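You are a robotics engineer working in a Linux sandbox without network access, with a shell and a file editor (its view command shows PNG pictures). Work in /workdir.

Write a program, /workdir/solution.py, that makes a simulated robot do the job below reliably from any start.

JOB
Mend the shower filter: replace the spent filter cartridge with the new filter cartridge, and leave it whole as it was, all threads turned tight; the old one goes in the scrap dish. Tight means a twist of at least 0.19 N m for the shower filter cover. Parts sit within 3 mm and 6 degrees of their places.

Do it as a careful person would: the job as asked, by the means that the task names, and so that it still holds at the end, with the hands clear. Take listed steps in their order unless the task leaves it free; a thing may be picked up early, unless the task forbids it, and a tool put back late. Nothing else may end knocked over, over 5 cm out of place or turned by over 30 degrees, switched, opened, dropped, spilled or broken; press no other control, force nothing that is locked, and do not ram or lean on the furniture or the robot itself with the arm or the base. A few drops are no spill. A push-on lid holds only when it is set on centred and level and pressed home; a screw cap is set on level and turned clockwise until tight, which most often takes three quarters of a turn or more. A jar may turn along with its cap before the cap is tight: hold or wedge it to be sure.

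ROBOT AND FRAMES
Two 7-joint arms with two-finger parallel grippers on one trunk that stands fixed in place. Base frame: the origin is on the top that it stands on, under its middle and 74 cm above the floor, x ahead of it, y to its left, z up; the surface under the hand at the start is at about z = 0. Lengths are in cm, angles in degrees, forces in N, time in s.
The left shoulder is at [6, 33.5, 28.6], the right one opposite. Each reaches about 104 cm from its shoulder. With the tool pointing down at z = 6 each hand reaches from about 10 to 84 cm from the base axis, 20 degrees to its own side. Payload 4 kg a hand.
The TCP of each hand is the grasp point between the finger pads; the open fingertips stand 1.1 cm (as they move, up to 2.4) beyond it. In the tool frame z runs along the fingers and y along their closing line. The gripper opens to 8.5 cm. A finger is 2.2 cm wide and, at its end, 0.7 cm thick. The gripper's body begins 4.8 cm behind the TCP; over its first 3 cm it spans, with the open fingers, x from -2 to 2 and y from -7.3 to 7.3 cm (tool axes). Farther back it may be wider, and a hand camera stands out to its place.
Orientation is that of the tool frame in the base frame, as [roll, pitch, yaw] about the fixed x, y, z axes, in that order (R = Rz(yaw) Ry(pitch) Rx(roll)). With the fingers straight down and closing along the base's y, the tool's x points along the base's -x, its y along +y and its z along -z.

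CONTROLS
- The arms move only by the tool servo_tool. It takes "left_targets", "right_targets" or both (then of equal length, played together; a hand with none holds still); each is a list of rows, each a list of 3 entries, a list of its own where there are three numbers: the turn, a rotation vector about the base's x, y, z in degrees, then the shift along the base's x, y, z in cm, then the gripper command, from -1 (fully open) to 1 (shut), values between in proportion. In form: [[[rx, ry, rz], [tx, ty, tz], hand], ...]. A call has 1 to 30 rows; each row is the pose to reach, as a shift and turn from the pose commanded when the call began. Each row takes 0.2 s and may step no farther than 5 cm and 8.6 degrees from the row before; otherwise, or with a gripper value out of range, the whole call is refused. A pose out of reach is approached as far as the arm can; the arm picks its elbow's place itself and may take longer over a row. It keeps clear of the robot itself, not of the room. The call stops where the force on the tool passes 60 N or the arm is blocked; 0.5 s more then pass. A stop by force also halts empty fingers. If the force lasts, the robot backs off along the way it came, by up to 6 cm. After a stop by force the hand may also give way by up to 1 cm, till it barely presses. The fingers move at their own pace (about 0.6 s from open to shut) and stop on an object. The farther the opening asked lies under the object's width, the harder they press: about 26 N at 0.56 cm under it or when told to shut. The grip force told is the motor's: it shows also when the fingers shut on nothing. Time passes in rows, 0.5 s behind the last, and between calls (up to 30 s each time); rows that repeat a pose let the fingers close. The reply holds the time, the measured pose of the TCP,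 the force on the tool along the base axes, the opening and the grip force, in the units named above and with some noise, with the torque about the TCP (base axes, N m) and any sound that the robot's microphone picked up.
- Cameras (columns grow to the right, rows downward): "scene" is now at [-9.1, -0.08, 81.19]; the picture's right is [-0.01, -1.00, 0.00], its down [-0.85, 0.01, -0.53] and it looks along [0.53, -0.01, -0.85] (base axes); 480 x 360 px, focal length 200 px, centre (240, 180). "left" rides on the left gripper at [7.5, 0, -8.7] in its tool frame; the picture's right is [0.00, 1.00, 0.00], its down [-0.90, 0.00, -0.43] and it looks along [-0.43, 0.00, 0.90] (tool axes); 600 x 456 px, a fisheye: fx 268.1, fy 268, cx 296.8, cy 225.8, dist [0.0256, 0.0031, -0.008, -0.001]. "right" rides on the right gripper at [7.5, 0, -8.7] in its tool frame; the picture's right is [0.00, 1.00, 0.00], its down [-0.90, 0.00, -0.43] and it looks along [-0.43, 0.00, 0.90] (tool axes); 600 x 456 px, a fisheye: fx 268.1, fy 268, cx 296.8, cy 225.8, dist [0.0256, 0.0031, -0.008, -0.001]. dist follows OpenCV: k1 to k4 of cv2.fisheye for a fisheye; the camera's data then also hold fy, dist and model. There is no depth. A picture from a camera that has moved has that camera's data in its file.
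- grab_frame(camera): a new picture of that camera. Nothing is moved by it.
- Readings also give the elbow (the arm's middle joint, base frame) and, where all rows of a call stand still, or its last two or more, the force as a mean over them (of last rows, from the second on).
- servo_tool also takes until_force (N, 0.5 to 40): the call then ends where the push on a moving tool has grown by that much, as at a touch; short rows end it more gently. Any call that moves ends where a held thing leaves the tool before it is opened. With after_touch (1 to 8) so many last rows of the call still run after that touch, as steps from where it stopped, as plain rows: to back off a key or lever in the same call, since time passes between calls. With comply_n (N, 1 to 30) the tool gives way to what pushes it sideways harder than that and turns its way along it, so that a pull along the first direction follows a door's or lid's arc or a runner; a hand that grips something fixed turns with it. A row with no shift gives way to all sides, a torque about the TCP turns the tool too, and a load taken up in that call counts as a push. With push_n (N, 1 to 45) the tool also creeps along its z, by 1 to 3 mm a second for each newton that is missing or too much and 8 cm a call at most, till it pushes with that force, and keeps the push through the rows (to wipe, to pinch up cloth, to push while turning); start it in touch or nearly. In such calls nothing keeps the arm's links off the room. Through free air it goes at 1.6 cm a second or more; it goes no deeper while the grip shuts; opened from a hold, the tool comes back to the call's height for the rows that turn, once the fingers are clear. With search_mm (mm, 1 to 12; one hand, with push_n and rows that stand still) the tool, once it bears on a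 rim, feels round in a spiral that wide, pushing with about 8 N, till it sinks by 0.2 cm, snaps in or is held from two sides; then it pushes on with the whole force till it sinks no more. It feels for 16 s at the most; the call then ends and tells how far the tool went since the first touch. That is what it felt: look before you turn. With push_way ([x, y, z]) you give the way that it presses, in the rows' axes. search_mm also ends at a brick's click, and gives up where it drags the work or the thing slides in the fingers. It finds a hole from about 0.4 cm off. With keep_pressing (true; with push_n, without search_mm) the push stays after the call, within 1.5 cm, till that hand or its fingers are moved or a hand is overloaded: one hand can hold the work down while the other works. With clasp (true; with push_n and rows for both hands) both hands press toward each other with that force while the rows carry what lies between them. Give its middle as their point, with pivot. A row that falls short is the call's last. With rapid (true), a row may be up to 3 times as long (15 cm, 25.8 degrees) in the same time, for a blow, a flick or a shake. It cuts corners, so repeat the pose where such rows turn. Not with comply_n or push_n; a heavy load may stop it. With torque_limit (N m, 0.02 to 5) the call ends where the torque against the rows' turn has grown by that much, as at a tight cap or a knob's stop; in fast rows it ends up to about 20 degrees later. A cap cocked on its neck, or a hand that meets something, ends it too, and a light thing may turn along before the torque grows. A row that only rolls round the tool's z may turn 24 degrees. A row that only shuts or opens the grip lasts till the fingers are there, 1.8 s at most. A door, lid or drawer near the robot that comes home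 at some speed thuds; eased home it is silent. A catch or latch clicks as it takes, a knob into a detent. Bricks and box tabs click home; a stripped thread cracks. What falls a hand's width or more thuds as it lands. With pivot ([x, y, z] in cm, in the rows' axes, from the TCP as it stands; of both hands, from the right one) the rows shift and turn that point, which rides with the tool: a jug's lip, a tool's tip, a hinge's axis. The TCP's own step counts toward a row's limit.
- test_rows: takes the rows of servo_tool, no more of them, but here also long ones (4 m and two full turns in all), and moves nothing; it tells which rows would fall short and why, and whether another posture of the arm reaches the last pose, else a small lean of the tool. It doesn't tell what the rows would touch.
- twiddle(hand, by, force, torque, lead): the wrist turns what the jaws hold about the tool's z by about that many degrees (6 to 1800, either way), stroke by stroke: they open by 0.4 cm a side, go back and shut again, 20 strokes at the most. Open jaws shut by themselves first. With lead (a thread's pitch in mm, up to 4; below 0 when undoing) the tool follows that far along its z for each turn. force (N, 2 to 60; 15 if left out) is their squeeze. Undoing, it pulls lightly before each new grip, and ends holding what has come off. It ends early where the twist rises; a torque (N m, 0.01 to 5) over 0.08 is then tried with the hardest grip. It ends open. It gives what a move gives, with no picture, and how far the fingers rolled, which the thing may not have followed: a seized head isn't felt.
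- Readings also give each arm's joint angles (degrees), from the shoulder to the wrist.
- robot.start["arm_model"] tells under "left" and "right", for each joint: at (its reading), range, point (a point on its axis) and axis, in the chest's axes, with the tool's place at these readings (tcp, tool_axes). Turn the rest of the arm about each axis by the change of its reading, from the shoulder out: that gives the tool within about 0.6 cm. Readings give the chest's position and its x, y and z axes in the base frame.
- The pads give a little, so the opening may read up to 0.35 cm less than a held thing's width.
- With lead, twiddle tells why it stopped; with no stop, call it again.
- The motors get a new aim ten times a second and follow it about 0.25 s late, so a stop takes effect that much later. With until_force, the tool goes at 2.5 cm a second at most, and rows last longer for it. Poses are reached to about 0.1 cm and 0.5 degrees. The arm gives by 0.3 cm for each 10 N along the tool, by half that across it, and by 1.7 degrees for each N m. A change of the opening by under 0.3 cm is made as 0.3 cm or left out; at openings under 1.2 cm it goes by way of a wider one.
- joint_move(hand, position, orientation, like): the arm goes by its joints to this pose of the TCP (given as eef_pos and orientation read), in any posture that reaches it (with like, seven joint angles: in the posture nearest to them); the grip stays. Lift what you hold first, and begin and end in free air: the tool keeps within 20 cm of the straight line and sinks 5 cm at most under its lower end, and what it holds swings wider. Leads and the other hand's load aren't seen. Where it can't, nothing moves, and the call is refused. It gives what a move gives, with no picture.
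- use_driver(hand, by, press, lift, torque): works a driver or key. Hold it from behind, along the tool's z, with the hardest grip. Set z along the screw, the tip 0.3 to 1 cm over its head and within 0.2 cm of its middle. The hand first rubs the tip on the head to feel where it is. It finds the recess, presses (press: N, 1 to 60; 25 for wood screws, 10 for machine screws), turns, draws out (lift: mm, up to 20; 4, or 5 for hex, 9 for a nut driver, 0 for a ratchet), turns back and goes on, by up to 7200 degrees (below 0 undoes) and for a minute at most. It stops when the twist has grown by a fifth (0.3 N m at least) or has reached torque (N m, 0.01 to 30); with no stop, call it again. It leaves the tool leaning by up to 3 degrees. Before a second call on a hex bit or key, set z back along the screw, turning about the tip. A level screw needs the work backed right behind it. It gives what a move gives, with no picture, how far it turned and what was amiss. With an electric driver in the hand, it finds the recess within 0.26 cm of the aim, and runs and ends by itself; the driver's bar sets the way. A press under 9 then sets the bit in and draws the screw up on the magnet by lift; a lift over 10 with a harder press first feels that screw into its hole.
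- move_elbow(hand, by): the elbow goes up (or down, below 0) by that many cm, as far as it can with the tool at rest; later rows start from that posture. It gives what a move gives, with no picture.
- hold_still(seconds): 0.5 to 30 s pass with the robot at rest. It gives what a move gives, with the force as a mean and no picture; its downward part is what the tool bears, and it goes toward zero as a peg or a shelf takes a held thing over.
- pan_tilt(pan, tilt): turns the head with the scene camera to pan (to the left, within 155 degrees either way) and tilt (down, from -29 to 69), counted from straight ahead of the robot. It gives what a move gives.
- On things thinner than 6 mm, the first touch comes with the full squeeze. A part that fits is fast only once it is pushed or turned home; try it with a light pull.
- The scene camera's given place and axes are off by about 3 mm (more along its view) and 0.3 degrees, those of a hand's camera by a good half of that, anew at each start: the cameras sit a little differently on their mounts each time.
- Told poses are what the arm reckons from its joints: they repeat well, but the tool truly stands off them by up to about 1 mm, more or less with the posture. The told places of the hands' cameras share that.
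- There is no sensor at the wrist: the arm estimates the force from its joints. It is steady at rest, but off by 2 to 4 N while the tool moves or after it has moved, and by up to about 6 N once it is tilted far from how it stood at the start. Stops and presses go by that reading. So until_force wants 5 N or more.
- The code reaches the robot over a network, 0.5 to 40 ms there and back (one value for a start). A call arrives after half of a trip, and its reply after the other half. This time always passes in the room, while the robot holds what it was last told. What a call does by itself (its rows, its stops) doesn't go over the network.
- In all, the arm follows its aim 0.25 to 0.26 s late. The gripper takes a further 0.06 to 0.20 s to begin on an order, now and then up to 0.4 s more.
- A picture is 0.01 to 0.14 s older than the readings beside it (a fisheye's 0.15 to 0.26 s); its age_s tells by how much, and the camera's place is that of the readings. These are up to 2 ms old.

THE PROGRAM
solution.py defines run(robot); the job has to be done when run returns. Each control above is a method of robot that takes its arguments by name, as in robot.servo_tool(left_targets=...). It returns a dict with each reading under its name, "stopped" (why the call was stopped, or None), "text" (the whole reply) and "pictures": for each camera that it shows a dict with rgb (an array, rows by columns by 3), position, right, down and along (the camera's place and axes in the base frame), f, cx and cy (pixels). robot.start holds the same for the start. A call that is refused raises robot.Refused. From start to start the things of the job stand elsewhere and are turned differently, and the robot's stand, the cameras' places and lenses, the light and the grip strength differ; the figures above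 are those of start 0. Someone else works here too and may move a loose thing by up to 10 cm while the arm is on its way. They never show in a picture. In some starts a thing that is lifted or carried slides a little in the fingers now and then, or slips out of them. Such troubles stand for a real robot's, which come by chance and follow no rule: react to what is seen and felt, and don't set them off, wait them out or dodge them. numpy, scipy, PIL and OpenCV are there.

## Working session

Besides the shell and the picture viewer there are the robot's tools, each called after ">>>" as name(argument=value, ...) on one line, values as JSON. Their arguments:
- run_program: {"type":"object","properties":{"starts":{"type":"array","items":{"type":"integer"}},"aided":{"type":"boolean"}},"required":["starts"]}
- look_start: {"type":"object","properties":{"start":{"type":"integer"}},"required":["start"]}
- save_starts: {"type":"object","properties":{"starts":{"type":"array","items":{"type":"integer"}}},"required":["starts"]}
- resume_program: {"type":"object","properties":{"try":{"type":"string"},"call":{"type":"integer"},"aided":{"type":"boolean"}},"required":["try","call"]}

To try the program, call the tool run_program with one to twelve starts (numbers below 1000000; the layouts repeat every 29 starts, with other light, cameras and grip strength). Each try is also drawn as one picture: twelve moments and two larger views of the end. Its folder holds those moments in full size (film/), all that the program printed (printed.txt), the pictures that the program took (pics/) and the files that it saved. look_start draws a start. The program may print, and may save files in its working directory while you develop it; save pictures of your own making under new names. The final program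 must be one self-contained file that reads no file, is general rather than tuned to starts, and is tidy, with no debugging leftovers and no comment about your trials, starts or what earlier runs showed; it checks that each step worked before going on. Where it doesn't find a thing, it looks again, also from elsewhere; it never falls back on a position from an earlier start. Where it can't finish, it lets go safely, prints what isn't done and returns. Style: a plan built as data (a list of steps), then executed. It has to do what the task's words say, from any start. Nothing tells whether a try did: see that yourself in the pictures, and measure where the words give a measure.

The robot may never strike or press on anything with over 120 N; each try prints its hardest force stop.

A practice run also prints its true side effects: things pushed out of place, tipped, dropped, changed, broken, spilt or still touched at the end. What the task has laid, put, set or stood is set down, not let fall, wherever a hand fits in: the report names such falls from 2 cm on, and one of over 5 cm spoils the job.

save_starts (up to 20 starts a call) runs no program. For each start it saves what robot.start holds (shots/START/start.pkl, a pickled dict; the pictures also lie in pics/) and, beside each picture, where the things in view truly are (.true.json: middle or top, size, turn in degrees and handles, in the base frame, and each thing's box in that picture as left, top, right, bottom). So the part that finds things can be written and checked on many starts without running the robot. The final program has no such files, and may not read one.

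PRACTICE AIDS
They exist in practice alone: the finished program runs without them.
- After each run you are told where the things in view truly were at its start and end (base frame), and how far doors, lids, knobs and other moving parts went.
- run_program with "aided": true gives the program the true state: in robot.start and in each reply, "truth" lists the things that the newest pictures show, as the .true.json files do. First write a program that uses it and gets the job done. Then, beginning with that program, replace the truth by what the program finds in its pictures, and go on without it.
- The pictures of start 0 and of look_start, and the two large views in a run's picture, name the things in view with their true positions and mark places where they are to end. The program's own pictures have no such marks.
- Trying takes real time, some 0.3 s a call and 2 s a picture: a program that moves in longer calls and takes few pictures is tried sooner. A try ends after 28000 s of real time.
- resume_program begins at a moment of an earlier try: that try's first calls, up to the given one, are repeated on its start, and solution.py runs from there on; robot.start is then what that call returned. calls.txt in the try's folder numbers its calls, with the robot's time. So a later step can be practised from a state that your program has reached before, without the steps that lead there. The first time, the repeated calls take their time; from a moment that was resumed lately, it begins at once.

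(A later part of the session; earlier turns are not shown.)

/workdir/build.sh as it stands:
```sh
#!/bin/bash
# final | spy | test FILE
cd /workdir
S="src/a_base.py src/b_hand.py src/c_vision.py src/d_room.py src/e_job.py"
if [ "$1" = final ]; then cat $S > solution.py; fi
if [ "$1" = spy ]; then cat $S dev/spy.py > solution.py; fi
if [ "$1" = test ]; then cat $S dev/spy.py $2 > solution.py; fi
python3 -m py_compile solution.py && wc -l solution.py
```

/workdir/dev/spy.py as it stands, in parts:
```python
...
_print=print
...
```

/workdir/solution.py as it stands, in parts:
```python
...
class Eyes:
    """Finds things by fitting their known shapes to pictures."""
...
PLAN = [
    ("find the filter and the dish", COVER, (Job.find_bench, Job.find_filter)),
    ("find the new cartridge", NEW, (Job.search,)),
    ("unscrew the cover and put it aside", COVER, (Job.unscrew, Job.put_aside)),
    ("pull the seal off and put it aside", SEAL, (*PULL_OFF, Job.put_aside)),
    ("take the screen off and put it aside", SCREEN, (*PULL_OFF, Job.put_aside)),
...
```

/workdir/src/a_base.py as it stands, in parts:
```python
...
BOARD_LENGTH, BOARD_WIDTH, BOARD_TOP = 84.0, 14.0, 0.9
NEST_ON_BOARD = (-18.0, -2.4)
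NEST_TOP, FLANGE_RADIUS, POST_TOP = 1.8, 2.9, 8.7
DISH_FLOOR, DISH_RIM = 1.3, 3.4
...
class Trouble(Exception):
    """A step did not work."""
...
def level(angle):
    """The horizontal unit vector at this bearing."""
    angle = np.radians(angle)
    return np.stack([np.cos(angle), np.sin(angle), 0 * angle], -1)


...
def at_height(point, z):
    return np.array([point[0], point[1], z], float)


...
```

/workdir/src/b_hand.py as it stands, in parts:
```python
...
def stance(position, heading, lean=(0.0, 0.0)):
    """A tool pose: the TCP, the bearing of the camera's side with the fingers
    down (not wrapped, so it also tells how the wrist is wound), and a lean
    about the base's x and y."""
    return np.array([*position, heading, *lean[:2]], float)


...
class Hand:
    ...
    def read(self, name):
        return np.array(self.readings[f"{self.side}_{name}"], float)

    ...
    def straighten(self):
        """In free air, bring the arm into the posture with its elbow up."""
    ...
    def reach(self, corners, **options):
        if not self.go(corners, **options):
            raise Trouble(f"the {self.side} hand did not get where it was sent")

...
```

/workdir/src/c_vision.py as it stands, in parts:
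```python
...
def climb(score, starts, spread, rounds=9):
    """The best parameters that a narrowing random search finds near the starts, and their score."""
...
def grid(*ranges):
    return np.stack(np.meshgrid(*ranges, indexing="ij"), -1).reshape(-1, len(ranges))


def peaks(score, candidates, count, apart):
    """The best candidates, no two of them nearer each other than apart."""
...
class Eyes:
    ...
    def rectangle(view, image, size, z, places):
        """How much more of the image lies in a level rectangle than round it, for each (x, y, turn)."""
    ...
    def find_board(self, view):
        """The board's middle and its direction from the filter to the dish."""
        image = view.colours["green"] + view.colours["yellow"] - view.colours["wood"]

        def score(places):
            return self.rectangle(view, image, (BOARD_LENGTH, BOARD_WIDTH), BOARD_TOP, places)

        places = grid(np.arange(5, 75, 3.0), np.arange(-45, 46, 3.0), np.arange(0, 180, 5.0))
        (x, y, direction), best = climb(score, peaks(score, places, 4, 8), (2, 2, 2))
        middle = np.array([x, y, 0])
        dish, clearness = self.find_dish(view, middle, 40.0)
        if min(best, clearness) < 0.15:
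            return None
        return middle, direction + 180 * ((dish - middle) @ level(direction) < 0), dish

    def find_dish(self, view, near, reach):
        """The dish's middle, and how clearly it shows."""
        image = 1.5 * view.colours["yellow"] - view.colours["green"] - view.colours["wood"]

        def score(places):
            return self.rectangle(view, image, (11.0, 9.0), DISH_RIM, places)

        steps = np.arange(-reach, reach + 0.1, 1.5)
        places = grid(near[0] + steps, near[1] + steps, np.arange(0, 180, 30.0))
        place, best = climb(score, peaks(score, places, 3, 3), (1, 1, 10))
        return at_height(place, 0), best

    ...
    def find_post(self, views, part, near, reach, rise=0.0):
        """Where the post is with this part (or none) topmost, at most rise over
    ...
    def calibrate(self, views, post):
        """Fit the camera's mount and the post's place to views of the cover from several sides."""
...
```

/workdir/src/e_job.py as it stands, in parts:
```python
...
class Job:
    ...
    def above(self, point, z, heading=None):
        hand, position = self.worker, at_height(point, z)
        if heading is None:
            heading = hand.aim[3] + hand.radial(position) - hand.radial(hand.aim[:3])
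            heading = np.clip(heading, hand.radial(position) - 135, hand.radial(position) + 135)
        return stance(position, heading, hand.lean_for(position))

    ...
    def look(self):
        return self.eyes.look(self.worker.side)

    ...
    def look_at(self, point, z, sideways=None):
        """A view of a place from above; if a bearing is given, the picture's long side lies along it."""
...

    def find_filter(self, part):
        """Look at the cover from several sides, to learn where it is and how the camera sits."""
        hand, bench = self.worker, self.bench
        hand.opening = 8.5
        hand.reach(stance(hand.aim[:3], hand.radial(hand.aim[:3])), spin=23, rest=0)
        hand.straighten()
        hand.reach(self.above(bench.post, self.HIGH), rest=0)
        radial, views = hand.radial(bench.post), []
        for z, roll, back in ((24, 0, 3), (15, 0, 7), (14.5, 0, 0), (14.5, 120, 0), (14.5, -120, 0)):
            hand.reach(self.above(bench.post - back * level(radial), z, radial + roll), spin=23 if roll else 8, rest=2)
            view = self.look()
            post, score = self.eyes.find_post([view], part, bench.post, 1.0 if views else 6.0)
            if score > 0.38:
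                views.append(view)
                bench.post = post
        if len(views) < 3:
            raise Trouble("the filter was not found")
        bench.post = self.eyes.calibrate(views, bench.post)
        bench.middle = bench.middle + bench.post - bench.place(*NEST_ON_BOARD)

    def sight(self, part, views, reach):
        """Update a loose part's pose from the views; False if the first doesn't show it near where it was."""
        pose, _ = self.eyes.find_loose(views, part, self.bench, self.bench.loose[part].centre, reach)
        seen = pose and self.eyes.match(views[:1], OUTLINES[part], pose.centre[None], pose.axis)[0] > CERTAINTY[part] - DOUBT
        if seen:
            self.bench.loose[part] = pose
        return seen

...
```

```bash
cd /workdir && sed -n 330,840p src/e_job.py
```

```text
        self.bench.loose[part] = upright(part, near, self.bench.floor(near))
        self.missing = part
        raise Trouble(f"the {part.name} {message}")

    def check_grip(self):
        part, hand = self.held, self.worker
        if part and (hand.gap < part.radius or hand.read("gripper_force") < 3):
            self.let_go()
            self.lose(part, hand.position, "slipped out of the fingers")

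    def see_held(self, view):
        self.in_hand, _ = self.eyes.find_held(view, self.worker, self.held, self.in_hand, True)

    def seen_offset(self, view):
        return self.eyes.find_held(view, self.worker, self.held, self.in_hand, False)[0].centre[0]

    def sits_well(self, view):
        """Whether the held part is still in the good grip in which it was taken."""
        seen, _ = self.eyes.find_held(view, self.worker, self.held, self.in_hand, True)
        sunk = seen.centre[2] - self.in_hand.centre[2]
        if self.mark is None or sunk > 0.75 or abs(self.seen_offset(view) - self.mark) > 0.18:
            self.mark, self.in_hand = None, seen
        return self.mark is not None

    def close_on(self, part, pose):
        hand = self.worker
        hand.grip(0.0 if part in self.bench.stack else part.squeeze)
        if abs(hand.gap - 2 * part.radius + 0.12) > 0.36:
            hand.grip(min(8.5, 2 * part.radius + 2))
            hand.go(hand.shifted(-4 * hand.turn.apply(UP)))
            raise Trouble(f"the fingers did not close on the {part.name}")
        back = hand.turn.inv()
        self.held, self.mark = part, None
        self.in_hand = Pose(back.apply(pose.centre - hand.position) * [1, 0, 1], unit(back.apply(pose.axis) * [1, 0, 1]))
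        if part is not COVER and pitch_of(self.in_hand) < -45:
            self.in_hand.axis *= -1

    def let_go(self):
        self.worker.grip(min(8.5, 2 * self.held.radius + 1.5))
        self.held = None

    # ---- taking and leaving loose parts

    @staticmethod
    def grip_height(part):
        """Of the TCP over the middle of an upright part."""
        return part.bite + tip_reach(2 * part.radius) - part.height / 2

    @staticmethod
    def opening_for(part):
        return min(8.5, 2 * part.radius + 2.4)

    def grasps(self, part, pose):
        """Stances in which the fingers can take a part by its round side. For
        one that lies, the hand leans toward its top, so that it can stand it up."""
        hand, toward = self.worker, unit(pose.axis * [1, 1, 0])
        if pose.tilt < 35:
            lean = lean_to(toward, pose.tilt) if pose.tilt > 3 else hand.lean_for(pose.centre + 2 * UP)
            position = pose.centre + self.grip_height(part) * pose.axis
            return np.array([stance(position, heading, lean) for heading in self.headings(position)])
        ways = [toward, -toward] if part is not COVER and pose.tilt > 80 else [toward]
        grasps = np.array([stance(pose.centre, hand.unwound(bearing(way), pose.centre), lean_to(way, lean))
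                           for way in ways for lean in self.PICK_LEANS])
        grasps[:, :3] -= (tip_reach(2 * part.radius) - min(1.1, part.radius - 1)) * turn_of(grasps).apply(UP)
        return grasps

    def plan_grasp(self, part, ignore):
        """The best grasp of a loose part, and its cost. A lying part is best
        taken with the hand leaning far enough to stand it up."""
        pose = self.bench.loose[part]
        grasps = self.grasps(part, pose)
        cost = self.cost(grasps, self.opening_for(part), ignore)
        if pose.tilt >= 35:
            cost += np.resize([0.0, 0.2, 1.5, 1.7], len(cost))
        return grasps[np.argmin(cost)], cost.min()

    def move_nearest(self, point, but=None):
        """Take the loose part that is most in the way at a place somewhere else."""
        distance = {part: norm((pose.centre - point)[:2]) - part.height
                    for part, pose in self.bench.loose.items() if part is not but}
        self.grasp(min(distance, key=distance.get), clearing=False)
        self.set_down(*self.free_spot())

    def grasp(self, part, clearing=True):
        """Take a loose part, looking at it again on the way down. Another that is in the way is moved first."""
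        hand, bench = self.worker, self.bench
        hand.opening = self.opening_for(part)
        overview = self.find(part)
        planned, cost = self.plan_grasp(part, [part])
        if clearing and cost > self.plan_grasp(part, bench.loose)[1] + 7:
            self.move_nearest(bench.loose[part].centre, but=part)
            return self.grasp(part, clearing=False)
        if self.effort(planned[None])[0] > 24:
            raise Trouble(f"the {part.name} is out of reach")
        clear = part.height - part.bite + 3.0
        self.travel(backed(planned, clear))
        seen = any(self.sight(part, [view, overview], 1.5) for view in self.views())
        pose = bench.loose[part]
        grasp = min(self.grasps(part, pose), key=lambda grasp: norm(grasp[3:] - planned[3:]))
        if not seen or norm(grasp[:3] - planned[:3]) > 1.5 or norm(grasp[3:] - planned[3:]) > 25:
            raise Trouble(f"the {part.name} is not as it was seen before")
        hand.reach(backed(grasp, clear), rest=0)
        if hand.go(grasp, step=0.5, until_force=12):
            hand.settle(grasp)
        elif norm(hand.position - grasp[:3]) > 0.6:
            hand.go(backed(hand.aim, clear))
            raise Trouble(f"the fingers met something at the {part.name}")
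        self.close_on(part, pose)
        del bench.loose[part]
        self.wrong = []
        view = self.look()
        if pose.tilt > 3:
            self.see_held(view)
        if abs(pitch_of(self.in_hand)) < 6:
            self.mark = self.seen_offset(view)
        self.carry(hand.shifted(2.5 * UP), step=1.5, rest=2)
        self.sits_well(self.look())

    def pick_up(self, part):
        """Get a part into a good grip, standing it up or setting it down first if need be."""
        if part in self.bench.stack:
            return
        for _ in range(4):
            if self.held is not part:
                self.grasp(part)
            if self.mark is not None:
                return
            self.set_down(*self.free_spot())
        raise Trouble(f"the {part.name} does not sit well in the fingers")

    def resting_tilt(self):
        """The held part is to stand, unless the hand can't lean that far: then it is laid on its side first."""
        return 90.0 * (pitch_of(self.in_hand) > 82)

    def holding_stance(self, point, floor, heading):
        """The stance that holds the part as it is to rest on a floor at this height."""
        pitch, tilt = pitch_of(self.in_hand), self.resting_tilt()
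        centre = at_height(point, floor + np.interp(tilt, *rests(self.held)))
        lean = lean_to(level(heading), tilt - pitch) * (abs(pitch) > 4) + self.worker.lean_for(centre + 2 * UP)
        pose = stance(centre, heading, lean)
        return pose - stance(turn_of(pose).apply(self.in_hand.centre), 0)

    def set_down(self, point, heading):
        """Set the held part down at a place, let go and see that it is there."""
        hand, part, bench = self.worker, self.held, self.bench
        floor = bench.floor(point)
        target = self.holding_stance(point, floor, heading)
        self.travel(target + stance(3.0 * UP, 0), rest=1)
        touched = hand.feel_down(target[2] - 2.0, target[2])
        self.check_grip()
        if not touched:
            raise Trouble(f"the {part.name} found no footing")
        self.let_go()
        bench.loose[part] = upright(part, point, floor)
        hand.go(backed(hand.aim, part.height - part.bite + 3.0), rest=2)
        if not self.sight(part, [self.look()], 3.0):
            self.lose(part, point, "did not stay where it was put")

    def free_spot(self):
        """The best place and heading for putting the held part aside."""
        bench, hand, part = self.bench, self.worker, self.held
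        spots = np.array([bench.place(u, v) for u, v in grid(np.arange(-38, 38.1, 1.5), np.arange(-3.6, 3.7, 1.8))])
        wanted = [(bench.post, 11.5, 2), (bench.dish, 11.5, 2), (np.zeros(3), 20, 3), (self.holder.shoulder, 22, 3)]
        wanted += [(pose.centre, 12 if COVER in (part, other) else 8, 1) for other, pose in bench.loose.items()]
        cost = norm(spots - hand.aim[:3]) / 15
        for point, distance, weight in wanted:
            cost += weight * np.maximum(0, distance - norm((spots - point)[:, :2])) ** 1.5
        span = norm((spots - hand.shoulder)[:, :2])
        cost += 3 * np.maximum(0, 28.5 - span) + 3 * np.maximum(0, span - 68)
        if SPENT in bench.stack and part.height > 2:
            side = level(self.hold_stance(self.holder)[0][3] + 180)
            along = np.clip((spots - bench.post) @ side, 0, 2.4 * part.height)
            cost += 3 * np.maximum(0, 12 - norm((spots - bench.post - along[:, None] * side)[:, :2]))
        choices = []
        for index in np.argsort(cost)[:40]:
            headings = self.headings(spots[index])
            stances = np.array([self.holding_stance(spots[index], BOARD_TOP, heading) for heading in headings])
            needed = [stances]
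            if self.resting_tilt():
                needed.append(np.c_[stances[:, :4], lean_to(level(headings), self.PICK_LEANS[0])[:, :2]])
            room = sum(self.cost(each, self.opening_for(part)) for each in needed)
            choices.append((cost[index] + room.min(), index, headings[np.argmin(room)]))
        _, index, heading = min(choices)
        return spots[index], heading

    def put_aside(self, part):
        """Leave a part standing clear of the filter."""
        bench = self.bench
        for _ in range(3):
            if self.held is not part:
                if bench.loose[part].tilt < 20 and norm((bench.loose[part].centre - bench.post)[:2]) > 9:
                    return
                self.grasp(part)
            self.set_down(*self.free_spot())
        if bench.loose[part].tilt > 20:
            raise Trouble(f"the {part.name} does not stand")

    def discard(self, part):
        """Stand a part in the dish, unless it is seen to be there."""
        bench = self.bench
        if self.held is not part:
            view = self.find(part)
            if self.see_dish(view, bench.loose[part].centre) and bench.in_dish(bench.loose[part].centre):
                return
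        if self.held is not part or abs(pitch_of(self.in_hand)) > 20:
            self.pick_up(part)
        if not any(self.see_dish(self.look_at(bench.dish, z, turn), bench.dish)
                   for z, turn in ((10.0, None), (20.0, bench.direction), (24.0, bench.direction + 90))):
            raise Trouble("the dish was not found")
        stances = np.array([self.holding_stance(bench.dish, 4.0, heading) for heading in self.headings(bench.dish)])
        self.set_down(bench.dish, self.best(stances, 6.0)[3])
        if not bench.in_dish(bench.loose[part].centre):
            raise Trouble(f"the {part.name} is not in the dish")

    # ---- the cover's thread

    def straddle(self, part):
        """See that the cover is on the filter, and bring the open fingers down round it."""
        hand, bench = self.worker, self.bench
        hand.opening = 8.5
        self.travel(self.above(bench.post, 15.0))
        if not any(self.eyes.find_post([view], part, bench.post, 0.3, THREAD_RISE)[1] > 0.33 for view in self.views()):
            self.lose(part, bench.post, "is not on the filter")
        pose = upright(part, bench.post, part.seat + THREAD_RISE * (1 - self.threaded / THREAD_ANGLE))
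        hand.settle(stance(pose.centre + self.grip_height(part) * UP, hand.aim[3]), step=1.5)

    def stroke(self, angle, lift=0.0, spin=23, **options):
        """Wind the open hand back, grip the cover and turn it along its thread; False if the turn was stopped."""
        hand = self.worker
        hand.reach(stance(hand.aim[:3], hand.radial(hand.aim[:3]) - angle / 2), spin=23, rest=0)
        hand.grip(0.0)
        self.threaded = np.clip(self.threaded - angle, 0, THREAD_ANGLE)
        turned = hand.shifted((angle * THREAD_RISE / THREAD_ANGLE + lift) * UP, angle)
        return hand.go(turned, spin=spin, rest=0, pressing=True, **options)

    def unscrew(self, part):
        """Turn the cover off its thread and lift it. One that has only just
        caught on the thread is turned in a little first, or it won't come free."""
        hand, bench = self.worker, self.bench
        if part not in bench.stack:
            return
        self.straddle(part)
        while not 60 < self.threaded < self.STROKE - 30:
            self.stroke(-90.0 if self.threaded <= 60 else self.STROKE)
            hand.grip(7.0)
        self.stroke(self.STROKE, 0.3)
        self.close_on(part, Pose(hand.position - self.grip_height(part) * UP, UP))
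        start = np.r_[hand.position, hand.aim[3:]]
        if not self.eyes.base_shows(self.lift_off(), bench.post, bench.stack[0]):
            self.put_base_back(start)
            raise Trouble("the cover did not come off the base")

    def put_base_back(self, start):
        """Lower the cover, which has taken the base along, until the base is in its nest again."""
        hand = self.worker
        hand.settle(start + stance(2.0 * UP, 0), step=1.5)
        hand.feel_down(start[2] - 1.0, start[2])
        if hand.position[2] > start[2] + 0.2:
            hand.go(hand.aim, rest=2, pressing=True, push_n=8, search_mm=4)
            hand.sync()
        self.let_go()
        self.bench.stack.append(COVER)

    def lift_off(self):
        """Lift the held part clear of the post, and farther if it slides; gives a view of it."""
        hand = self.worker
        self.bench.stack.remove(self.held)
        for _ in range(3):
            depth = self.in_hand.centre[2]
            self.carry(hand.at(POST_TOP + 2.2 + self.held.height / 2 + depth), step=1.5, rest=2)
            view = self.look()
            self.see_held(view)
            if self.in_hand.centre[2] < depth + 0.75:
                break
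        return view

    def tighten(self, part):
        """Turn the cover down its whole thread and on until it resists, and feel that it is home."""
        hand = self.worker
        self.straddle(part)
        while self.threaded < THREAD_ANGLE:
            self.stroke(-self.STROKE)
            hand.grip(7.0)
        for _ in range(8):
            tight = not self.stroke(-60.0, spin=4, torque_limit=self.TWIST)
            hand.go(hand.shifted(0 * UP, -16), rest=0, pressing=True)   # the wrist springs back after a stop
            hand.grip(7.0)
            if tight:
                break
        hand.grip(8.5)
        hand.reach(hand.at(15.0), rest=0)
        hand.grip(0.0)
        top = part.seat + part.height + tip_reach(0.0)
        hand.feel_down(top - 0.6, top)
        home = abs(hand.position[2] - top) < 0.25
        hand.reach(hand.at(16.0), rest=0)
        if not home:
            self.threaded = 4 * self.STROKE     # it is stuck somewhere, so undo more than the whole thread
            self.unscrew(part)
        if not (tight and home):
            raise Trouble("the cover did not come tight on its seat")

    # ---- pulling parts off the post

    def hold_stance(self, hand, ignore=()):
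        """The stance in which a hand best takes the base by its flange, and how crowded it is."""
        bench = self.bench
        own = np.sign(hand.shoulder[1])
        angles = own * np.arange(45, 136, 5.0)
        stances = np.array([stance(at_height(bench.post + 0.7 * level(angle), 3.9),
                                   hand.unwound(angle + 180, bench.post + 29 * level(angle)),
                                   lean_to(level(angle), self.HOLD_LEAN)) for angle in angles])
        wrist = wrist_of(stances)
        span, folded = norm(wrist - hand.shoulder), norm((wrist_of(backed(stances, 8.0)) - hand.shoulder)[:, :2])
        crowding = sum(bench.crowding(backed(stances, far), 8.0, ignore, PALM_AND_WRIST) for far in (0, 6))
        cost = (np.minimum(crowding, 6) + 3 * np.maximum(0, 28 - folded) + np.maximum(0, span - 63)
                + np.maximum(0, 26 - norm(wrist[:, :2])) + abs(angles - own * 80) / 40
                + np.maximum(0, abs(stances[:, 3] - hand.radial(wrist)) - 165) / 10)
        return stances[np.argmin(cost)], crowding[np.argmin(cost)]

    def make_room(self, part):
        """Look where the holder has to be, and move any loose part that stands there."""
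        bench = self.bench
        if part not in bench.stack:
            return
        if self.held:
            self.set_down(*self.free_spot())
        heading = self.hold_stance(self.holder)[0][3]
        self.refresh(self.look_at(bench.post - 6 * level(heading), 18.0, heading))
        for _ in range(2):
            hold, crowding = self.hold_stance(self.holder)
            if crowding >= self.hold_stance(self.holder, bench.loose)[1] + 3:
                self.move_nearest(bench.post - 8 * level(hold[3]))

    def hold_base(self, target):
        """Grip the base and bear down on it; gives the hand's height with the base in its nest."""
        hand, near = self.holder, backed(target, 8.0)
        hand.opening = 8.0
        hand.reach(np.r_[near[:2], self.HIGH, near[3:]], rest=0)
        self.raise_elbow(hand)
        hand.reach(near, rest=0)
        hand.settle(target, step=1.5)
        hand.grip(0.0)
        if abs(hand.gap - 2 * FLANGE_RADIUS) > 0.35:
            raise Trouble("the holding hand did not get the base")
        rest_height = hand.position[2]
        hand.go(hand.shifted(-0.9 * UP), step=0.3, pressing=True)
        return rest_height

    def release_base(self):
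        hand = self.holder
        hand.go(hand.at(max(hand.aim[2], hand.position[2])), rest=0, pressing=True)
        hand.grip(8.0)
        hand.go(backed(hand.aim, 8.0), rest=0)
        self.stand_by(hand)

    def pull(self, distance, rest_height):
        """Draw the gripped part upward while the holder keeps the base down."""
        steps = int(np.ceil(distance / 0.8))
        for _ in range(steps):
            self.carry(self.worker.shifted(distance / steps * UP), step=0.4, rest=0, pressing=True)
            lifted = self.holder.position[2] - rest_height
            if lifted > 0.15:
                self.holder.go(self.holder.at(max(self.holder.aim[2] - lifted - 0.2, rest_height - 2.2)), pressing=True)

    def pull_off(self, part):
        hand, bench = self.worker, self.bench
        if part not in bench.stack:
            return
        hold, _ = self.hold_stance(self.holder)
        hand.opening = 2 * part.radius + 1.8
        self.travel(self.above(bench.post, 20.0, hand.unwound(hold[3], bench.post)), rest=0)
        try:
            rest_height = self.hold_base(hold)
            hand.reach(hand.at(13.5), rest=2)
            self.see_post()
            pose = upright(part, bench.post, part.seat)
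            z = pose.centre[2] + self.grip_height(part)
            hand.settle(stance(at_height(bench.post, max(z, self.ABOVE_HOLDER)), hand.aim[3]), step=1.0)
            self.close_on(part, pose)
            if z < self.ABOVE_HOLDER:
                self.pull(2.0, rest_height)
                self.let_go()
                pose.centre[2] = hand.position[2] - self.in_hand.centre[2]
                hand.reach(hand.at(pose.centre[2] + self.grip_height(part)), step=1.0)
                self.close_on(part, pose)
            self.pull(POST_TOP + 0.8 - (pose.centre[2] - part.height / 2), rest_height)
            self.lift_off()
        finally:
            if self.held in bench.stack:
                self.let_go()
            self.release_base()

    # ---- putting parts on the post

    def aim_at_post(self, part):
        """Bring the held part over the post, having seen both; gives the hand's heading."""
        bench = self.bench
        stances = np.array([self.holding_stance(bench.post, part.seat, heading) for heading in self.headings(bench.post)])
        stances[:, 2] = np.maximum(stances[:, 2], 12.0)
        heading = self.best(stances, 7.0)[3]
        self.travel(self.holding_stance(bench.post - 5 * level(heading), POST_TOP + 2.3, heading))
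        view = self.look()
        if not self.sits_well(view):
            raise Trouble(f"the {part.name} slid in the fingers")
        self.see_post(view)
        return heading

    def put_on(self, part):
        """Lower the held part over the post. Where it lands on top, it is tried a little
        to each side; from any deeper it is not lifted again, as it might take the base along."""
        hand, bench = self.worker, self.bench
        if part in bench.stack:
            return
        heading = self.aim_at_post(part)
        foot = part.seat + THREAD_RISE * (part is COVER)
        seated = self.holding_stance(bench.post, foot, heading)[2]
        allowed = POST_TOP + 0.2 - foot if part.snug else 1.4
        for offset in [np.zeros(3), *(0.18 * level(heading + np.array([0, 180, 90, 270]))), np.zeros(3)]:
            self.carry(self.holding_stance(bench.post + offset, POST_TOP + 1.5, heading), step=2, rest=2)
            if not self.sits_well(self.look()):
                raise Trouble(f"the {part.name} slid in the fingers")
            with suppress(Trouble):     # a part that slides now meets the post early
                hand.settle(self.holding_stance(bench.post + offset, POST_TOP + 0.6, heading), step=1.0)
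            hand.feel_down(seated - 0.3, seated)
            self.check_grip()
            if hand.position[2] > seated + allowed and not self.sits_well(self.look()):
                seated = self.holding_stance(bench.post, foot, heading)[2]
            if hand.position[2] < seated + allowed:
                break
        else:
            self.askew = True
            raise Trouble(f"the {part.name} did not go over the post")
        if part.snug:
            hand.push_down(seated, 35)
        elif part is COVER:
            hand.go(hand.shifted(-0.03 * UP, -20), rest=0, pressing=True)
        self.let_go()
        bench.stack.append(part)
        hand.reach(hand.at(15.0), rest=0)

    def press_home(self, part):
        """Press a part down with the fingertips on both sides of the post, and feel that it is on its seat."""
        hand, bench = self.worker, self.bench
        hand.opening = 2.0
        home = part.seat + part.height + tip_reach(2.0)
        start = home + POST_TOP - part.seat + 0.6
        self.travel(self.above(bench.post, max(start, 15.0)), rest=0)
        hand.settle(stance(at_height(bench.post, start), hand.aim[3]))
        hand.feel_down(home - 0.5, home)
        reached = hand.push_down(home - 0.5, 20)
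        if reached > home + 0.15:
            reached = hand.push_down(home, 48)
        hand.go(hand.at(reached + 1), rest=0)
        hand.reach(hand.at(max(reached + 2, 13.5)), rest=2)
        if abs(reached - home) > 0.25:
            self.lose(part, bench.post, "is not on its seat")
        self.see_post()


# ---------------------------------------------------------------- the plan

PULL_OFF = (Job.look_round, Job.make_room, Job.pull_off)
FIT = (Job.look_round, Job.pick_up, Job.put_on)

PLAN = [
    ("find the filter and the dish", COVER, (Job.find_bench, Job.find_filter)),
    ("find the new cartridge", NEW, (Job.search,)),
    ("unscrew the cover and put it aside", COVER, (Job.unscrew, Job.put_aside)),
    ("pull the seal off and put it aside", SEAL, (*PULL_OFF, Job.put_aside)),
    ("take the screen off and put it aside", SCREEN, (*PULL_OFF, Job.put_aside)),
    ("pull the spent cartridge off and put it in the dish", SPENT, (*PULL_OFF, Job.discard)),
    ("fit the new cartridge", NEW, (*FIT, Job.press_home)),
    ("put the screen back", SCREEN, (*FIT, Job.press_home)),
    ("put the seal back", SEAL, (*FIT, Job.press_home)),
    ("screw the cover on tight", COVER, (*FIT, Job.tighten)),
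    ("see that the spent cartridge is in the dish", SPENT, (Job.discard,)),
]
RETREAT = ("take the hands away", None, (Job.withdraw,))
ATTEMPTS = 7


def execute(job, step):
    """Carry a step out, beginning it again after each trouble; False if it could not be done."""
    text, part, actions = step
    for _ in range(ATTEMPTS):
        try:
            job.recover()
            for action in actions:
                action(job, part)
            return True
        except (Trouble, job.robot.Refused) as trouble:
            print(f"{text}: {trouble}")
    return False


def run(robot):
    job = Job(robot)
    for index, step in enumerate(PLAN):
        if not execute(job, step):
            print("Not done: " + "; ".join(text for text, _, _ in PLAN[index:]))
            break
    else:
        print("The filter has its new cartridge and is tight; the spent one is in the dish.")
    job.missing, job.askew, job.blocked = None, False, False
    execute(job, RETREAT)
```

```bash
cd /workdir && cat src/b_hand.py; ls runs | tail -14; cat runs/058_start2031/printed.txt; ls runs/058_start2031/pics
```

```text
# ---------------------------------------------------------------- the hands

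WRIST = 31.0                # from the TCP to the wrist
SPAN = (27.5, 72.5)         # how near to the shoulder the wrist can be, and how far from it


def stance(position, heading, lean=(0.0, 0.0)):
    """A tool pose: the TCP, the bearing of the camera's side with the fingers
    down (not wrapped, so it also tells how the wrist is wound), and a lean
    about the base's x and y."""
    return np.array([*position, heading, *lean[:2]], float)


def turn_of(stances):
    zero = np.zeros_like(stances[..., 3])
    lean = Rotation.from_rotvec(np.stack([stances[..., 4], stances[..., 5], zero], -1), degrees=True)
    return lean * Rotation.from_euler("xz", np.stack([zero + 180, stances[..., 3]], -1), degrees=True)


def backed(stances, distance):
    """The stances drawn back along the tool's axis."""
    shift = -distance * turn_of(stances).apply(UP)
    return stances + np.concatenate([shift, 0 * shift], -1)


def wrist_of(stances):
    return backed(stances, WRIST)[..., :3]


def lean_to(direction, angle):
    """The lean that tips the wrist toward a horizontal direction."""
    return angle * np.cross(UP, direction)


def tip_reach(gap):
    """How far the fingertips stand beyond the TCP."""
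    return 1.1 + 5.715 * (np.sqrt(1 - (gap / 11.43 - 0.103) ** 2) - 0.768)


def hand_outline(gap):
    """Balls (x, y, z, radius; tool frame) round the hand, its camera and the camera's view."""
    tip, side = tip_reach(gap), gap / 2
    finger = np.array([(0.7, side + 0.4, tip - 0.4, 0.4), (-0.7, side + 0.4, tip - 0.4, 0.4),
                       (0, side + 0.8, tip - 2.4, 1.2), (0, side + 1.8, tip - 4.6, 1.7),
                       (0, 5.3, -6.6, 2.0), (0, 2.0, -6.8, 2.0)])
    body = [(0, 0, -12, 4.2), (0, 0, -18, 5), (0, 0, -24, 5), (0, 0, -31, 5),
            (7.5, 0, -10, 2.5), (4.5, 0, -4.5, 0.8)]
    return np.vstack([finger, finger * [1, -1, 1, 1], body])


PALM_AND_WRIST = np.r_[4, 5, 10:17]


class Hand:
    """One arm. It keeps the stance last commanded, since rows count from that."""

    def __init__(self, robot, side, readings):
        self.robot, self.side, self.readings = robot, side, readings
        model = robot.start["arm_model"][side]
        self.shoulder = np.add(robot.start["chest position"], model["point"][1])
        self.swing_sign, self.roll_sign = np.sign(model["axis"][0][2]), np.sign(model["axis"][6][2])
        self.opening = self.gap
        self.aim = stance(self.position, self.radial(self.position) + self.wound)
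        self.sync()

    def read(self, name):
        return np.array(self.readings[f"{self.side}_{name}"], float)

    @property
    def position(self):
        return self.read("eef_pos")

    @property
    def turn(self):
        return Rotation.from_euler("xyz", self.read("orientation"), degrees=True)

    @property
    def gap(self):
        return float(self.read("finger_gap"))

    @property
    def wound(self):
        """How far the wrist's roll has taken the heading from the arm's own direction."""
        return self.roll_sign * self.read("joint angles")[6]

    def radial(self, point):
        return bearing(point - self.shoulder)

    def sync(self):
        """Take the measured pose as the commanded one."""
        back = -self.turn.apply(UP)
        lean = lean_to(unit(back * [1, 1, 0]), np.degrees(np.arccos(min(1.0, back[2]))))
        ahead = (Rotation.from_rotvec(-lean, degrees=True) * self.turn).apply([1, 0, 0])
        self.aim = stance(self.position, self.aim[3] + wrap(bearing(ahead) - self.aim[3]), lean)

    @property
    def twisted(self):
        """Whether the upper arm is turned so far round that its joints may run into their limits."""
        return abs(self.read("joint angles")[2]) > 70

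    def straighten(self):
        """In free air, bring the arm into the posture with its elbow up."""
        like = [self.swing_sign * self.radial(self.position), 20, 0, 90, 0, 75, self.roll_sign * self.wound]
        self.readings.update(self.robot.joint_move(hand=self.side, position=self.position.tolist(),
                                                   orientation=self.read("orientation").tolist(),
                                                   like=[float(angle) for angle in like]))
        self.aim[3] = self.radial(self.position) + self.wound
        self.sync()

    def rows(self, stances):
        turns = (turn_of(stances) * turn_of(self.aim).inv()).as_rotvec(degrees=True)
        grip = float(np.clip(1 - self.opening / 4.25, -1, 1))
        return [[turn.tolist(), (q[:3] - self.aim[:3]).tolist(), grip] for turn, q in zip(turns, stances)]

    def line(self, corners, step, spin):
        """Stances at even steps from the present aim through the corners."""
        corners = np.vstack([self.aim, corners])
        change = np.diff(corners, axis=0)
        effort = np.maximum(norm(change[:, :3]) / step, (abs(change[:, 3]) + norm(change[:, 4:])) / spin)
        marks = np.r_[0, np.cumsum(effort + 1e-6)]
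        stops = np.linspace(0, marks[-1], int(np.ceil(marks[-1])) + 1)[1:]
        return np.stack([np.interp(stops, marks, column) for column in corners.T], -1)

    def within_reach(self, stances):
        """The stances, shifted toward or away from the shoulder as far as the arm's length demands."""
        offset = wrist_of(stances) - self.shoulder
        span = norm(offset[..., :2])
        nearest, farthest = (np.sqrt(np.maximum(0, limit ** 2 - offset[..., 2] ** 2)) for limit in SPAN)
        shift = unit(offset * [1, 1, 0]) * (np.clip(span, nearest, farthest) - span)[..., None]
        return stances + np.concatenate([shift, 0 * shift], -1)

    def go(self, corners, step=4.0, spin=8.0, rest=1, pressing=False, **options):
        """Move through the stances; False if the hand was stopped or fell short."""
        path = self.line(corners, step, spin)
        path = self.line(np.vstack([self.within_reach(path)[:-1], path[-1]]), step, spin)
        path = np.vstack([path] + [path[-1]] * rest)
        for part in np.array_split(path, -(-len(path) // 30)):
            reply = self.robot.servo_tool(**{f"{self.side}_targets": self.rows(part)}, **options)
            self.readings.update(reply)
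            before, self.aim = self.aim, part[-1].copy()
            lag = norm(self.position - self.aim[:3])
            twist = np.degrees((self.turn * turn_of(self.aim).inv()).magnitude())
            if reply["stopped"] or (not pressing and (lag > 0.7 or twist > 5)):
                if abs(self.aim[3] - before[3]) > 90:
                    self.aim[3] = self.radial(self.position) + self.wound
                self.sync()
                return False
        return True

    def reach(self, corners, **options):
        if not self.go(corners, **options):
            raise Trouble(f"the {self.side} hand did not get where it was sent")

    def shifted(self, shift, roll=0.0):
        return self.aim + stance(shift, roll)

    def at(self, z):
        return np.r_[self.aim[:2], z, self.aim[3:]]

    def settle(self, target, **options):
        """Reach the stance and take out what friction leaves of the error."""
        self.reach(target, **options)
        for _ in range(2):
            error = target[:3] - self.position
            if norm(error[:2]) < 0.05 and abs(error[2]) < 0.08:
                return
            self.reach(self.shifted(0.8 * error))

    def grip(self, opening):
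        self.opening = opening
        self.go(self.aim, rest=0, pressing=True)

    def feel_down(self, lowest, expected):
        """Sink until something bears the hand; False if nothing does. A stop
        above the expected height is tried again, as the force reading drifts."""
        for _ in range(6):
            if self.go(self.at(lowest), step=0.35, rest=0, until_force=5):
                return False
            touch = self.position[2]
            if touch < expected + 0.25:
                return True
            self.go(self.at(touch - 0.4), pressing=True)
            if self.position[2] > touch - 0.13:
                self.go(self.at(touch), pressing=True)
                return True
        return True

    def push_down(self, lowest, force):
        """Press on down to a height, with about this force at the most, and ease off again."""
        for _ in range(30):
            push = self.read("ft_force")[2]
            if self.position[2] < lowest + 0.1 or push > force or self.position[2] - self.aim[2] > 2.5:
                break
            sink = 0.7 if push < 20 and self.aim[2] > lowest + 0.2 else 0.3
            self.go(self.shifted(-sink * UP), step=0.35, rest=0, pressing=True)
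        reached = self.position[2]
        self.go(self.at(reached), rest=0, pressing=True)
        return reached

    def strain(self, stances):
        """A cost that grows as stances near the limits of the arm's reach and the wrist's roll."""
        wrist = wrist_of(stances)
        span = norm(wrist - self.shoulder)
        roll = abs(stances[..., 3] - self.radial(wrist))
        return np.maximum(0, 29 - span) + np.maximum(0, span - 68.5) + np.maximum(0, roll - 135) / 10

    def unwound(self, heading, point):
        """The heading that points the same way with the wrist wound least."""
        radial = self.radial(point)
        return radial + wrap(heading - radial)

    def lean_for(self, position):
        """The least lean with which the hand reaches a position from above."""
        outward = unit((position - self.shoulder) * [1, 1, 0])
        for angle in sorted(np.arange(-30.0, 31.0), key=abs):
            wrist = position + WRIST * (np.sin(np.radians(angle)) * outward + np.cos(np.radians(angle)) * UP)
            if SPAN[0] < norm(wrist - self.shoulder) < SPAN[1] - 2:
                return lean_to(outward, angle)
        return np.zeros(3)
056_start2007
057_start2021
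058_start2031
058_start2034
058_start2037
058_start2038
058_start2040
058_start2041
058_start2045
058_start2047
058_start2048
058_start2052
058_start2054
058_start2055
find the filter and the dish: the filter was not found
find the filter and the dish: the filter was not found
find the filter and the dish: the filter was not found
find the filter and the dish: the filter was not found
find the filter and the dish: the filter was not found
find the filter and the dish: the filter was not found
find the filter and the dish: the filter was not found
Not done: find the filter and the dish; find the new cartridge; unscrew the cover and put it aside; pull the seal off and put it aside; take the screen off and put it aside; pull the spent cartridge off and put it in the dish; fit the new cartridge; put the screen back; put the seal back; screw the cover on tight; see that the spent cartridge is in the dish
000_left.json
000_left.png
000_right.json
000_right.png
000_scene.json
000_scene.png
007_scene.json
007_scene.png
014_right.json
014_right.png
016_right.json
016_right.png
018_right.json
018_right.png
021_right.json
021_right.png
023_right.json
023_right.png
030_scene.json
030_scene.png
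037_right.json
037_right.png
039_right.json
039_right.png
041_right.json
041_right.png
044_right.json
044_right.png
046_right.json
046_right.png
054_scene.json
054_scene.png
060_right.json
060_right.png
062_right.json
062_right.png
065_right.json
065_right.png
067_right.json
067_right.png
070_right.json
070_right.png
077_scene.json
077_scene.png
083_right.json
083_right.png
085_right.json
085_right.png
087_right.json
087_right.png
090_right.json
090_right.png
092_right.json
092_right.png
099_scene.json
099_scene.png
105_right.json
105_right.png
107_right.json
107_right.png
109_right.json
109_right.png
112_right.json
112_right.png
114_right.json
114_right.png
120_scene.json
120_scene.png
126_right.json
126_right.png
128_right.json
128_right.png
130_right.json
130_right.png
132_right.json
132_right.png
135_right.json
135_right.png
142_scene.json
142_scene.png
147_right.json
147_right.png
150_right.json
150_right.png
152_right.json
152_right.png
154_right.json
154_right.png
156_right.json
156_right.png
```

```bash
cd /workdir && python3 - <<'E'
import re
p='src/a_base.py'; s=open(p).read()
s=s.replace("NEST_ON_BOARD = (-18.0, -2.4)\n","NEST_ON_BOARD, DISH_ALONG_BOARD = (-18.0, -2.4), 24.0\n"); open(p,'w').write(s)
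p='src/c_vision.py'; s=open(p).read()
old=s[s.index('        """The board\'s middle and its direction from the filter to the dish."""'):s.index('    def find_dish')]
new='''        """The board's middle, its direction from the filter to the dish, and the dish's
        middle. Glare may hide the board's ends, so the dish tells where they are."""
        image = view.colours["green"] + view.colours["yellow"] - view.colours["wood"]

        def score(places):
            return self.rectangle(view, image, (BOARD_LENGTH, BOARD_WIDTH), BOARD_TOP, places)

        places = grid(np.arange(5, 75, 3.0), np.arange(-45, 46, 3.0), np.arange(0, 180, 5.0))
        place, best = climb(score, peaks(score, places, 4, 8), (2, 2, 2))
        middle, directions = at_height(place, 0), place[2] + np.array([0, 180])
        dish, clearness = self.find_dish(view, middle, 50.0)
        if min(best, clearness) < 0.15:
            return None
        middles = middle + (level(directions) @ (dish - middle) - DISH_ALONG_BOARD)[:, None] * level(directions)
        choice = np.argmax(score(np.c_[middles[:, :2], directions]))
        return middles[choice], directions[choice], dish

'''
s=s.replace(old,new); open(p,'w').write(s)
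p='src/e_job.py'; s=open(p).read()
old=s[s.index('    def find_filter'):s.index('    def sight(')]
new='''    def circle(self, part, post):
        """The views from round a place that show the filter near it, and where it is in them."""
        hand = self.worker
        radial, views = hand.radial(post), []
        for z, roll, back in ((24, 0, 3), (15, 0, 7), (14.5, 0, 0), (14.5, 120, 0), (14.5, -120, 0)):
            hand.reach(self.above(post - back * level(radial), z, radial + roll), spin=23 if roll else 8, rest=2)
            view = self.look()
            seen, score = self.eyes.find_post([view], part, post, 1.0 if views else 6.0)
            if score > 0.38:
                views.append(view)
                post = seen
        return views, post

    def find_filter(self, part):
        """Look at the cover from several sides, to learn where it is and how the
        camera sits. If it isn't where the head saw it, look along the board for it."""
        hand, bench = self.worker, self.bench
        hand.opening = 8.5
        hand.reach(stance(hand.aim[:3], hand.radial(hand.aim[:3])), spin=23, rest=0)
        hand.straighten()
        hand.reach(self.above(bench.post, self.HIGH), rest=0)
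        views, post = self.circle(part, bench.post)
        if len(views) < 3:
            far = self.look_at(bench.post, 26.0, bench.direction)
            places, scores = zip(*(self.eyes.find_post([far], part, bench.post + shift * bench.along, 6.0)
                                   for shift in range(-30, 31, 10)))
            views, post = self.circle(part, places[np.argmax(scores)])
        if len(views) < 3:
            raise Trouble("the filter was not found")
        bench.post = self.eyes.calibrate(views, post)
        bench.middle = bench.middle + bench.post - bench.place(*NEST_ON_BOARD)

'''
s=s.replace(old,new); open(p,'w').write(s)
E
./build.sh final; cat dev/vw.py | head -20; cat dev/spy.py; time OMP_NUM_THREADS=1 python3 dev/scene_eval.py
```

```text
1685 solution.py
import sys; sys.path.insert(0,'/workdir')
for f in ('a_base','b_hand','c_vision','d_room'): exec(open(f'/workdir/src/{f}.py').read())
from lg import load,bgr
from mont import mont
import glob,pickle,json,time
np.set_printoptions(suppress=True,precision=3,linewidth=200)
NAMES={COVER:'shower filter cover',SEAL:'filter seal',SCREEN:'steel sediment screen',SPENT:'spent filter cartridge',NEW:'new filter cartridge'}
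PART={p.name:p for p in NAMES}
def draw(im,view,outline,centre,axis,scale=1,origin=(0,0),col=(0,0,255)):
    a,b=across(axis)
    for r,h,_ in outline:
        if r==0: continue
        px=view.project(centre+h*axis+r*(level(np.arange(0,360,12.))[:,:2]@np.array([a,b])))
        for q in (px-origin+0.5)*scale-0.5: cv2.circle(im,(int(q[0]*8),int(q[1]*8)),6,col,-1,cv2.LINE_AA,3)
def zoom(view,shapes,w=60,size=330,at=None):
    c=view.project(shapes[0][1] if at is None else at); o=np.round(c).astype(int)-w
    im=cv2.getRectSubPix(view.picture['rgb'][...,::-1].copy(),(2*w,2*w),(float(o[0]+w-0.5),float(o[1]+w-0.5)))
    im=cv2.resize(im,(size,size),interpolation=cv2.INTER_CUBIC)
    for s in shapes: draw(im,view,*s,scale=size/2/w,origin=o)
    return im


# ---- development harness
import pickle, sys, functools
np.set_printoptions(suppress=True, precision=2)
NAMES={COVER:'shower filter cover',SEAL:'filter seal',SCREEN:'steel sediment screen',SPENT:'spent filter cartridge',NEW:'new filter cartridge'}
LOG=[]; T={}; JOB=[]; OUT=open('trace.txt','w')
def say(*a): print(*a,file=OUT,flush=True)
def now(): return JOB[0].worker.readings['time']
def look(s,camera):
    rep=s.robot.grab_frame(camera=camera); j=JOB[0]; h=j.worker
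    P=dict(rep['pictures'][camera]); v=View(dict(P),np.zeros(6) if camera=='scene' else s.mount); v.n=len(LOG)
    P['rgb']=cv2.imencode('.png',P['rgb'])[1].tobytes(); f=sys._getframe(1)
    while f.f_code.co_name in('look','look_at','views','<genexpr>','w'): f=f.f_back
    P.update(side=camera,tag=f.f_code.co_name,step=j.step,truth=rep.get('truth',[]),tcp=h.position,rpy=h.read('orientation'),gap=h.gap,time=now(),held=j.held.name if j.held else None,stack=[p.name for p in j.bench.stack] if j.bench else [],mount=s.mount.copy())
    LOG.append(P)
    for t in P['truth']:
        o=T.get(t['name'])
        if o and 'centre' in t and norm(np.subtract(t['centre'],o['centre']))>0.45 and t['name'] not in (NAMES.get(j.held),NAMES.get(j.last)): say('   MOVED',t['name'],o['centre'],t['centre'],t['tilt'])
        T[t['name']]=t
    if j.held: j.last=j.held
    return v
Eyes.look=look
def spy(cls,name,text):
    f=getattr(cls,name)
    @functools.wraps(f)
    def w(s,*a,**k):
        r=f(s,*a,**k); t=text(s,r,*a,**k)
        if t: say('   %5.1f #%d %s<%s'%(now(),len(LOG)-1,name,sys._getframe(1).f_code.co_name),t)
        return r
    setattr(cls,name,w)
def tr(n): return T.get(n,{})
def err(p,n): return 'err %s tilt %s'%(p-tr(n)['centre'],tr(n)['tilt']) if n in T else ''
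spy(Eyes,'find_board',lambda s,r,v:'%s %s'%(r,err(r[0],'shower filter work board') if r else ''))
spy(Eyes,'find_dish',lambda s,r,v,near,reach:'%s %.2f %s'%(r[0][:2],r[1],err(r[0],'scrap dish')) if r[1]>0.3 else '')
spy(Eyes,'find_post',lambda s,r,v,p,*a:'' if sys._getframe(3).f_code.co_name=='calibrate' or sys._getframe(2).f_code.co_name=='calibrate' else '%s %s %.2f %s'%(p and p.name,r[0][:2],r[1],err(r[0],'shower filter base')))
spy(Eyes,'calibrate',lambda s,r,*a:'%s mount %s %s'%(r,s.mount,err(r,'shower filter base')))
spy(Eyes,'base_shows',lambda s,r,v,post,c:'%s %.2f %.2f'%(r,s.match([v],COLLAR,post[None])[0],s.match([v],OUTLINES[c],upright(c,post,c.seat).centre[None])[0]))
spy(Eyes,'find_loose',lambda s,r,v,p,*a:r[0] and (r[1]>0.4 or a[2]!=11.5) and '%s n%d %s tilt %.0f dir %.0f s %.2f %s'%(p.name,len(v),r[0].centre,r[0].tilt,bearing(r[0].axis),r[1],err(r[0].centre,NAMES[p])))
spy(Eyes,'find_held',lambda s,r,v,h,p,b,slid:'%s %s %s pitch %.0f s %.2f was %s true %s'%(p.name,'free' if slid else 'x',r[0].centre,pitch_of(r[0]),r[1],b.centre,(h.turn.inv().apply(tr(NAMES[p])['centre']-h.position),tr(NAMES[p])['tilt']) if NAMES[p] in T else ''))
spy(Hand,'feel_down',lambda s,r,low,exp:'%s over %.2f'%(r,s.position[2]-exp))
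spy(Hand,'push_down',lambda s,r,low,f:'over %.2f'%(r-low))
def go_text(s,r,*a,**k):
    t=s.readings['text']; extra=[l for l in t.split('\n') if l and not l.startswith(('left','right','chest','head','time','stopped'))]
    if (not r and 'until_force' not in k and 'torque_limit' not in k) or extra: return '%s ok %s p %s F %s J %s %s %s'%(s.side,r,s.position,s.read('ft_force'),s.read('joint angles').round(),(s.readings['stopped'] or '')[:110],extra)
spy(Hand,'go',go_text)
def rel(s):
    y={t['name']:t['yaw'] for t in s.worker.readings.get('truth',[])}
    return y.get(NAMES[COVER],np.nan)
spy(Job,'stroke',lambda s,r,a,*k,**kw:'%.0f %s yaw %.0f T %.2f grip %.0f gap %.2f'%(a,r,rel(s),s.worker.read('ft_torque')[2],s.worker.read('gripper_force'),s.worker.gap))
spy(Job,'close_on',lambda s,r,p,pose:'%s gap %.2f force %.0f at %s'%(p.name,s.worker.gap,s.worker.read('gripper_force'),s.worker.aim))
spy(Job,'free_spot',lambda s,r:'%s %.0f'%(r[0][:2],r[1]))
spy(Job,'hold_base',lambda s,r,t:'%s J %s'%(t,s.holder.read('joint angles').round()))
_init=Job.__init__
def init(s,robot): _init(s,robot); JOB.append(s); s.last=None; s.step=''
Job.__init__=init
_execute=execute
def execute(job,step):
    job.step=step[0]; say('==',step[0],now()); return _execute(job,step)
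_print=print
def print(*a,**k):
    _print(*a,**k)
    if not k: say('!!',now(),*a)
def dump(): pickle.dump(LOG,open('log.pkl','wb'))
_run=run
def run(robot):
    try: _run(robot)
    finally: dump()
spy(Hand,'straighten',lambda s,r:'%s J %s p %s aim %s'%(s.side,s.read('joint angles').round(),s.position,s.aim))
spy(Job,'stand_by',lambda s,r,h:'%s J %s'%(h.side,h.read('joint angles').round()) if abs(h.read('joint angles')[2])>40 else '')
spy(Job,'travel',lambda s,r,*a,**k:'J %s'%s.worker.read('joint angles').round() if abs(s.worker.read('joint angles')[2])>55 else '')
spy(Job,'plan_grasp',lambda s,r,p,ig:'%s %s cost %.1f'%(p.name,*r) if r[1]>2 else '')
spy(Job,'move_nearest',lambda s,r,*a,**k:'done')
spy(Eyes,'find_tip',lambda s,r,v,near:'TW lean %s s %.2f base %s tilt %s'%((r[0]-near)[:2],r[1],np.subtract(tr('shower filter base').get('centre',0),near),tr('shower filter base').get('tilt')))
201 cases; none: []
median [-0.198 -0.119 -0.001 -0.189  0.274  0.785  0.008 -9.809 -0.009]
p95 [1.334 0.906 0.485 1.346 0.868 0.102 1.423 0.964 1.496]
r1000 [-1.4  0.1  0.1 -1.4  0.4  0.8  3.7 -9.4  1.3]
s3049 [ 2.8 -0.2 -0.1  2.9  0.2  0.7  0.5 -9.8 -1.1]
leaflet unsure []
real	1m11.506s
user	2m3.553s
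sys	0m9.099s
```

```bash
cd /workdir && cp solution.py dev/final_059.py && cat > dev/t_shift.py <<'E'

_fb=Eyes.find_board
def fb(s,v):
    r=_fb(s,v)
    if not r: return r
    sh=[22,-18,11,-11][int(abs(r[2][0]*1000))%4]
    _print('shift',sh)
    return r[0]+sh*level(r[1]),r[1],r[2]
Eyes.find_board=fb
PLAN[:]=PLAN[:2]
E
./build.sh test dev/t_shift.py
```

```text
1769 solution.py
```

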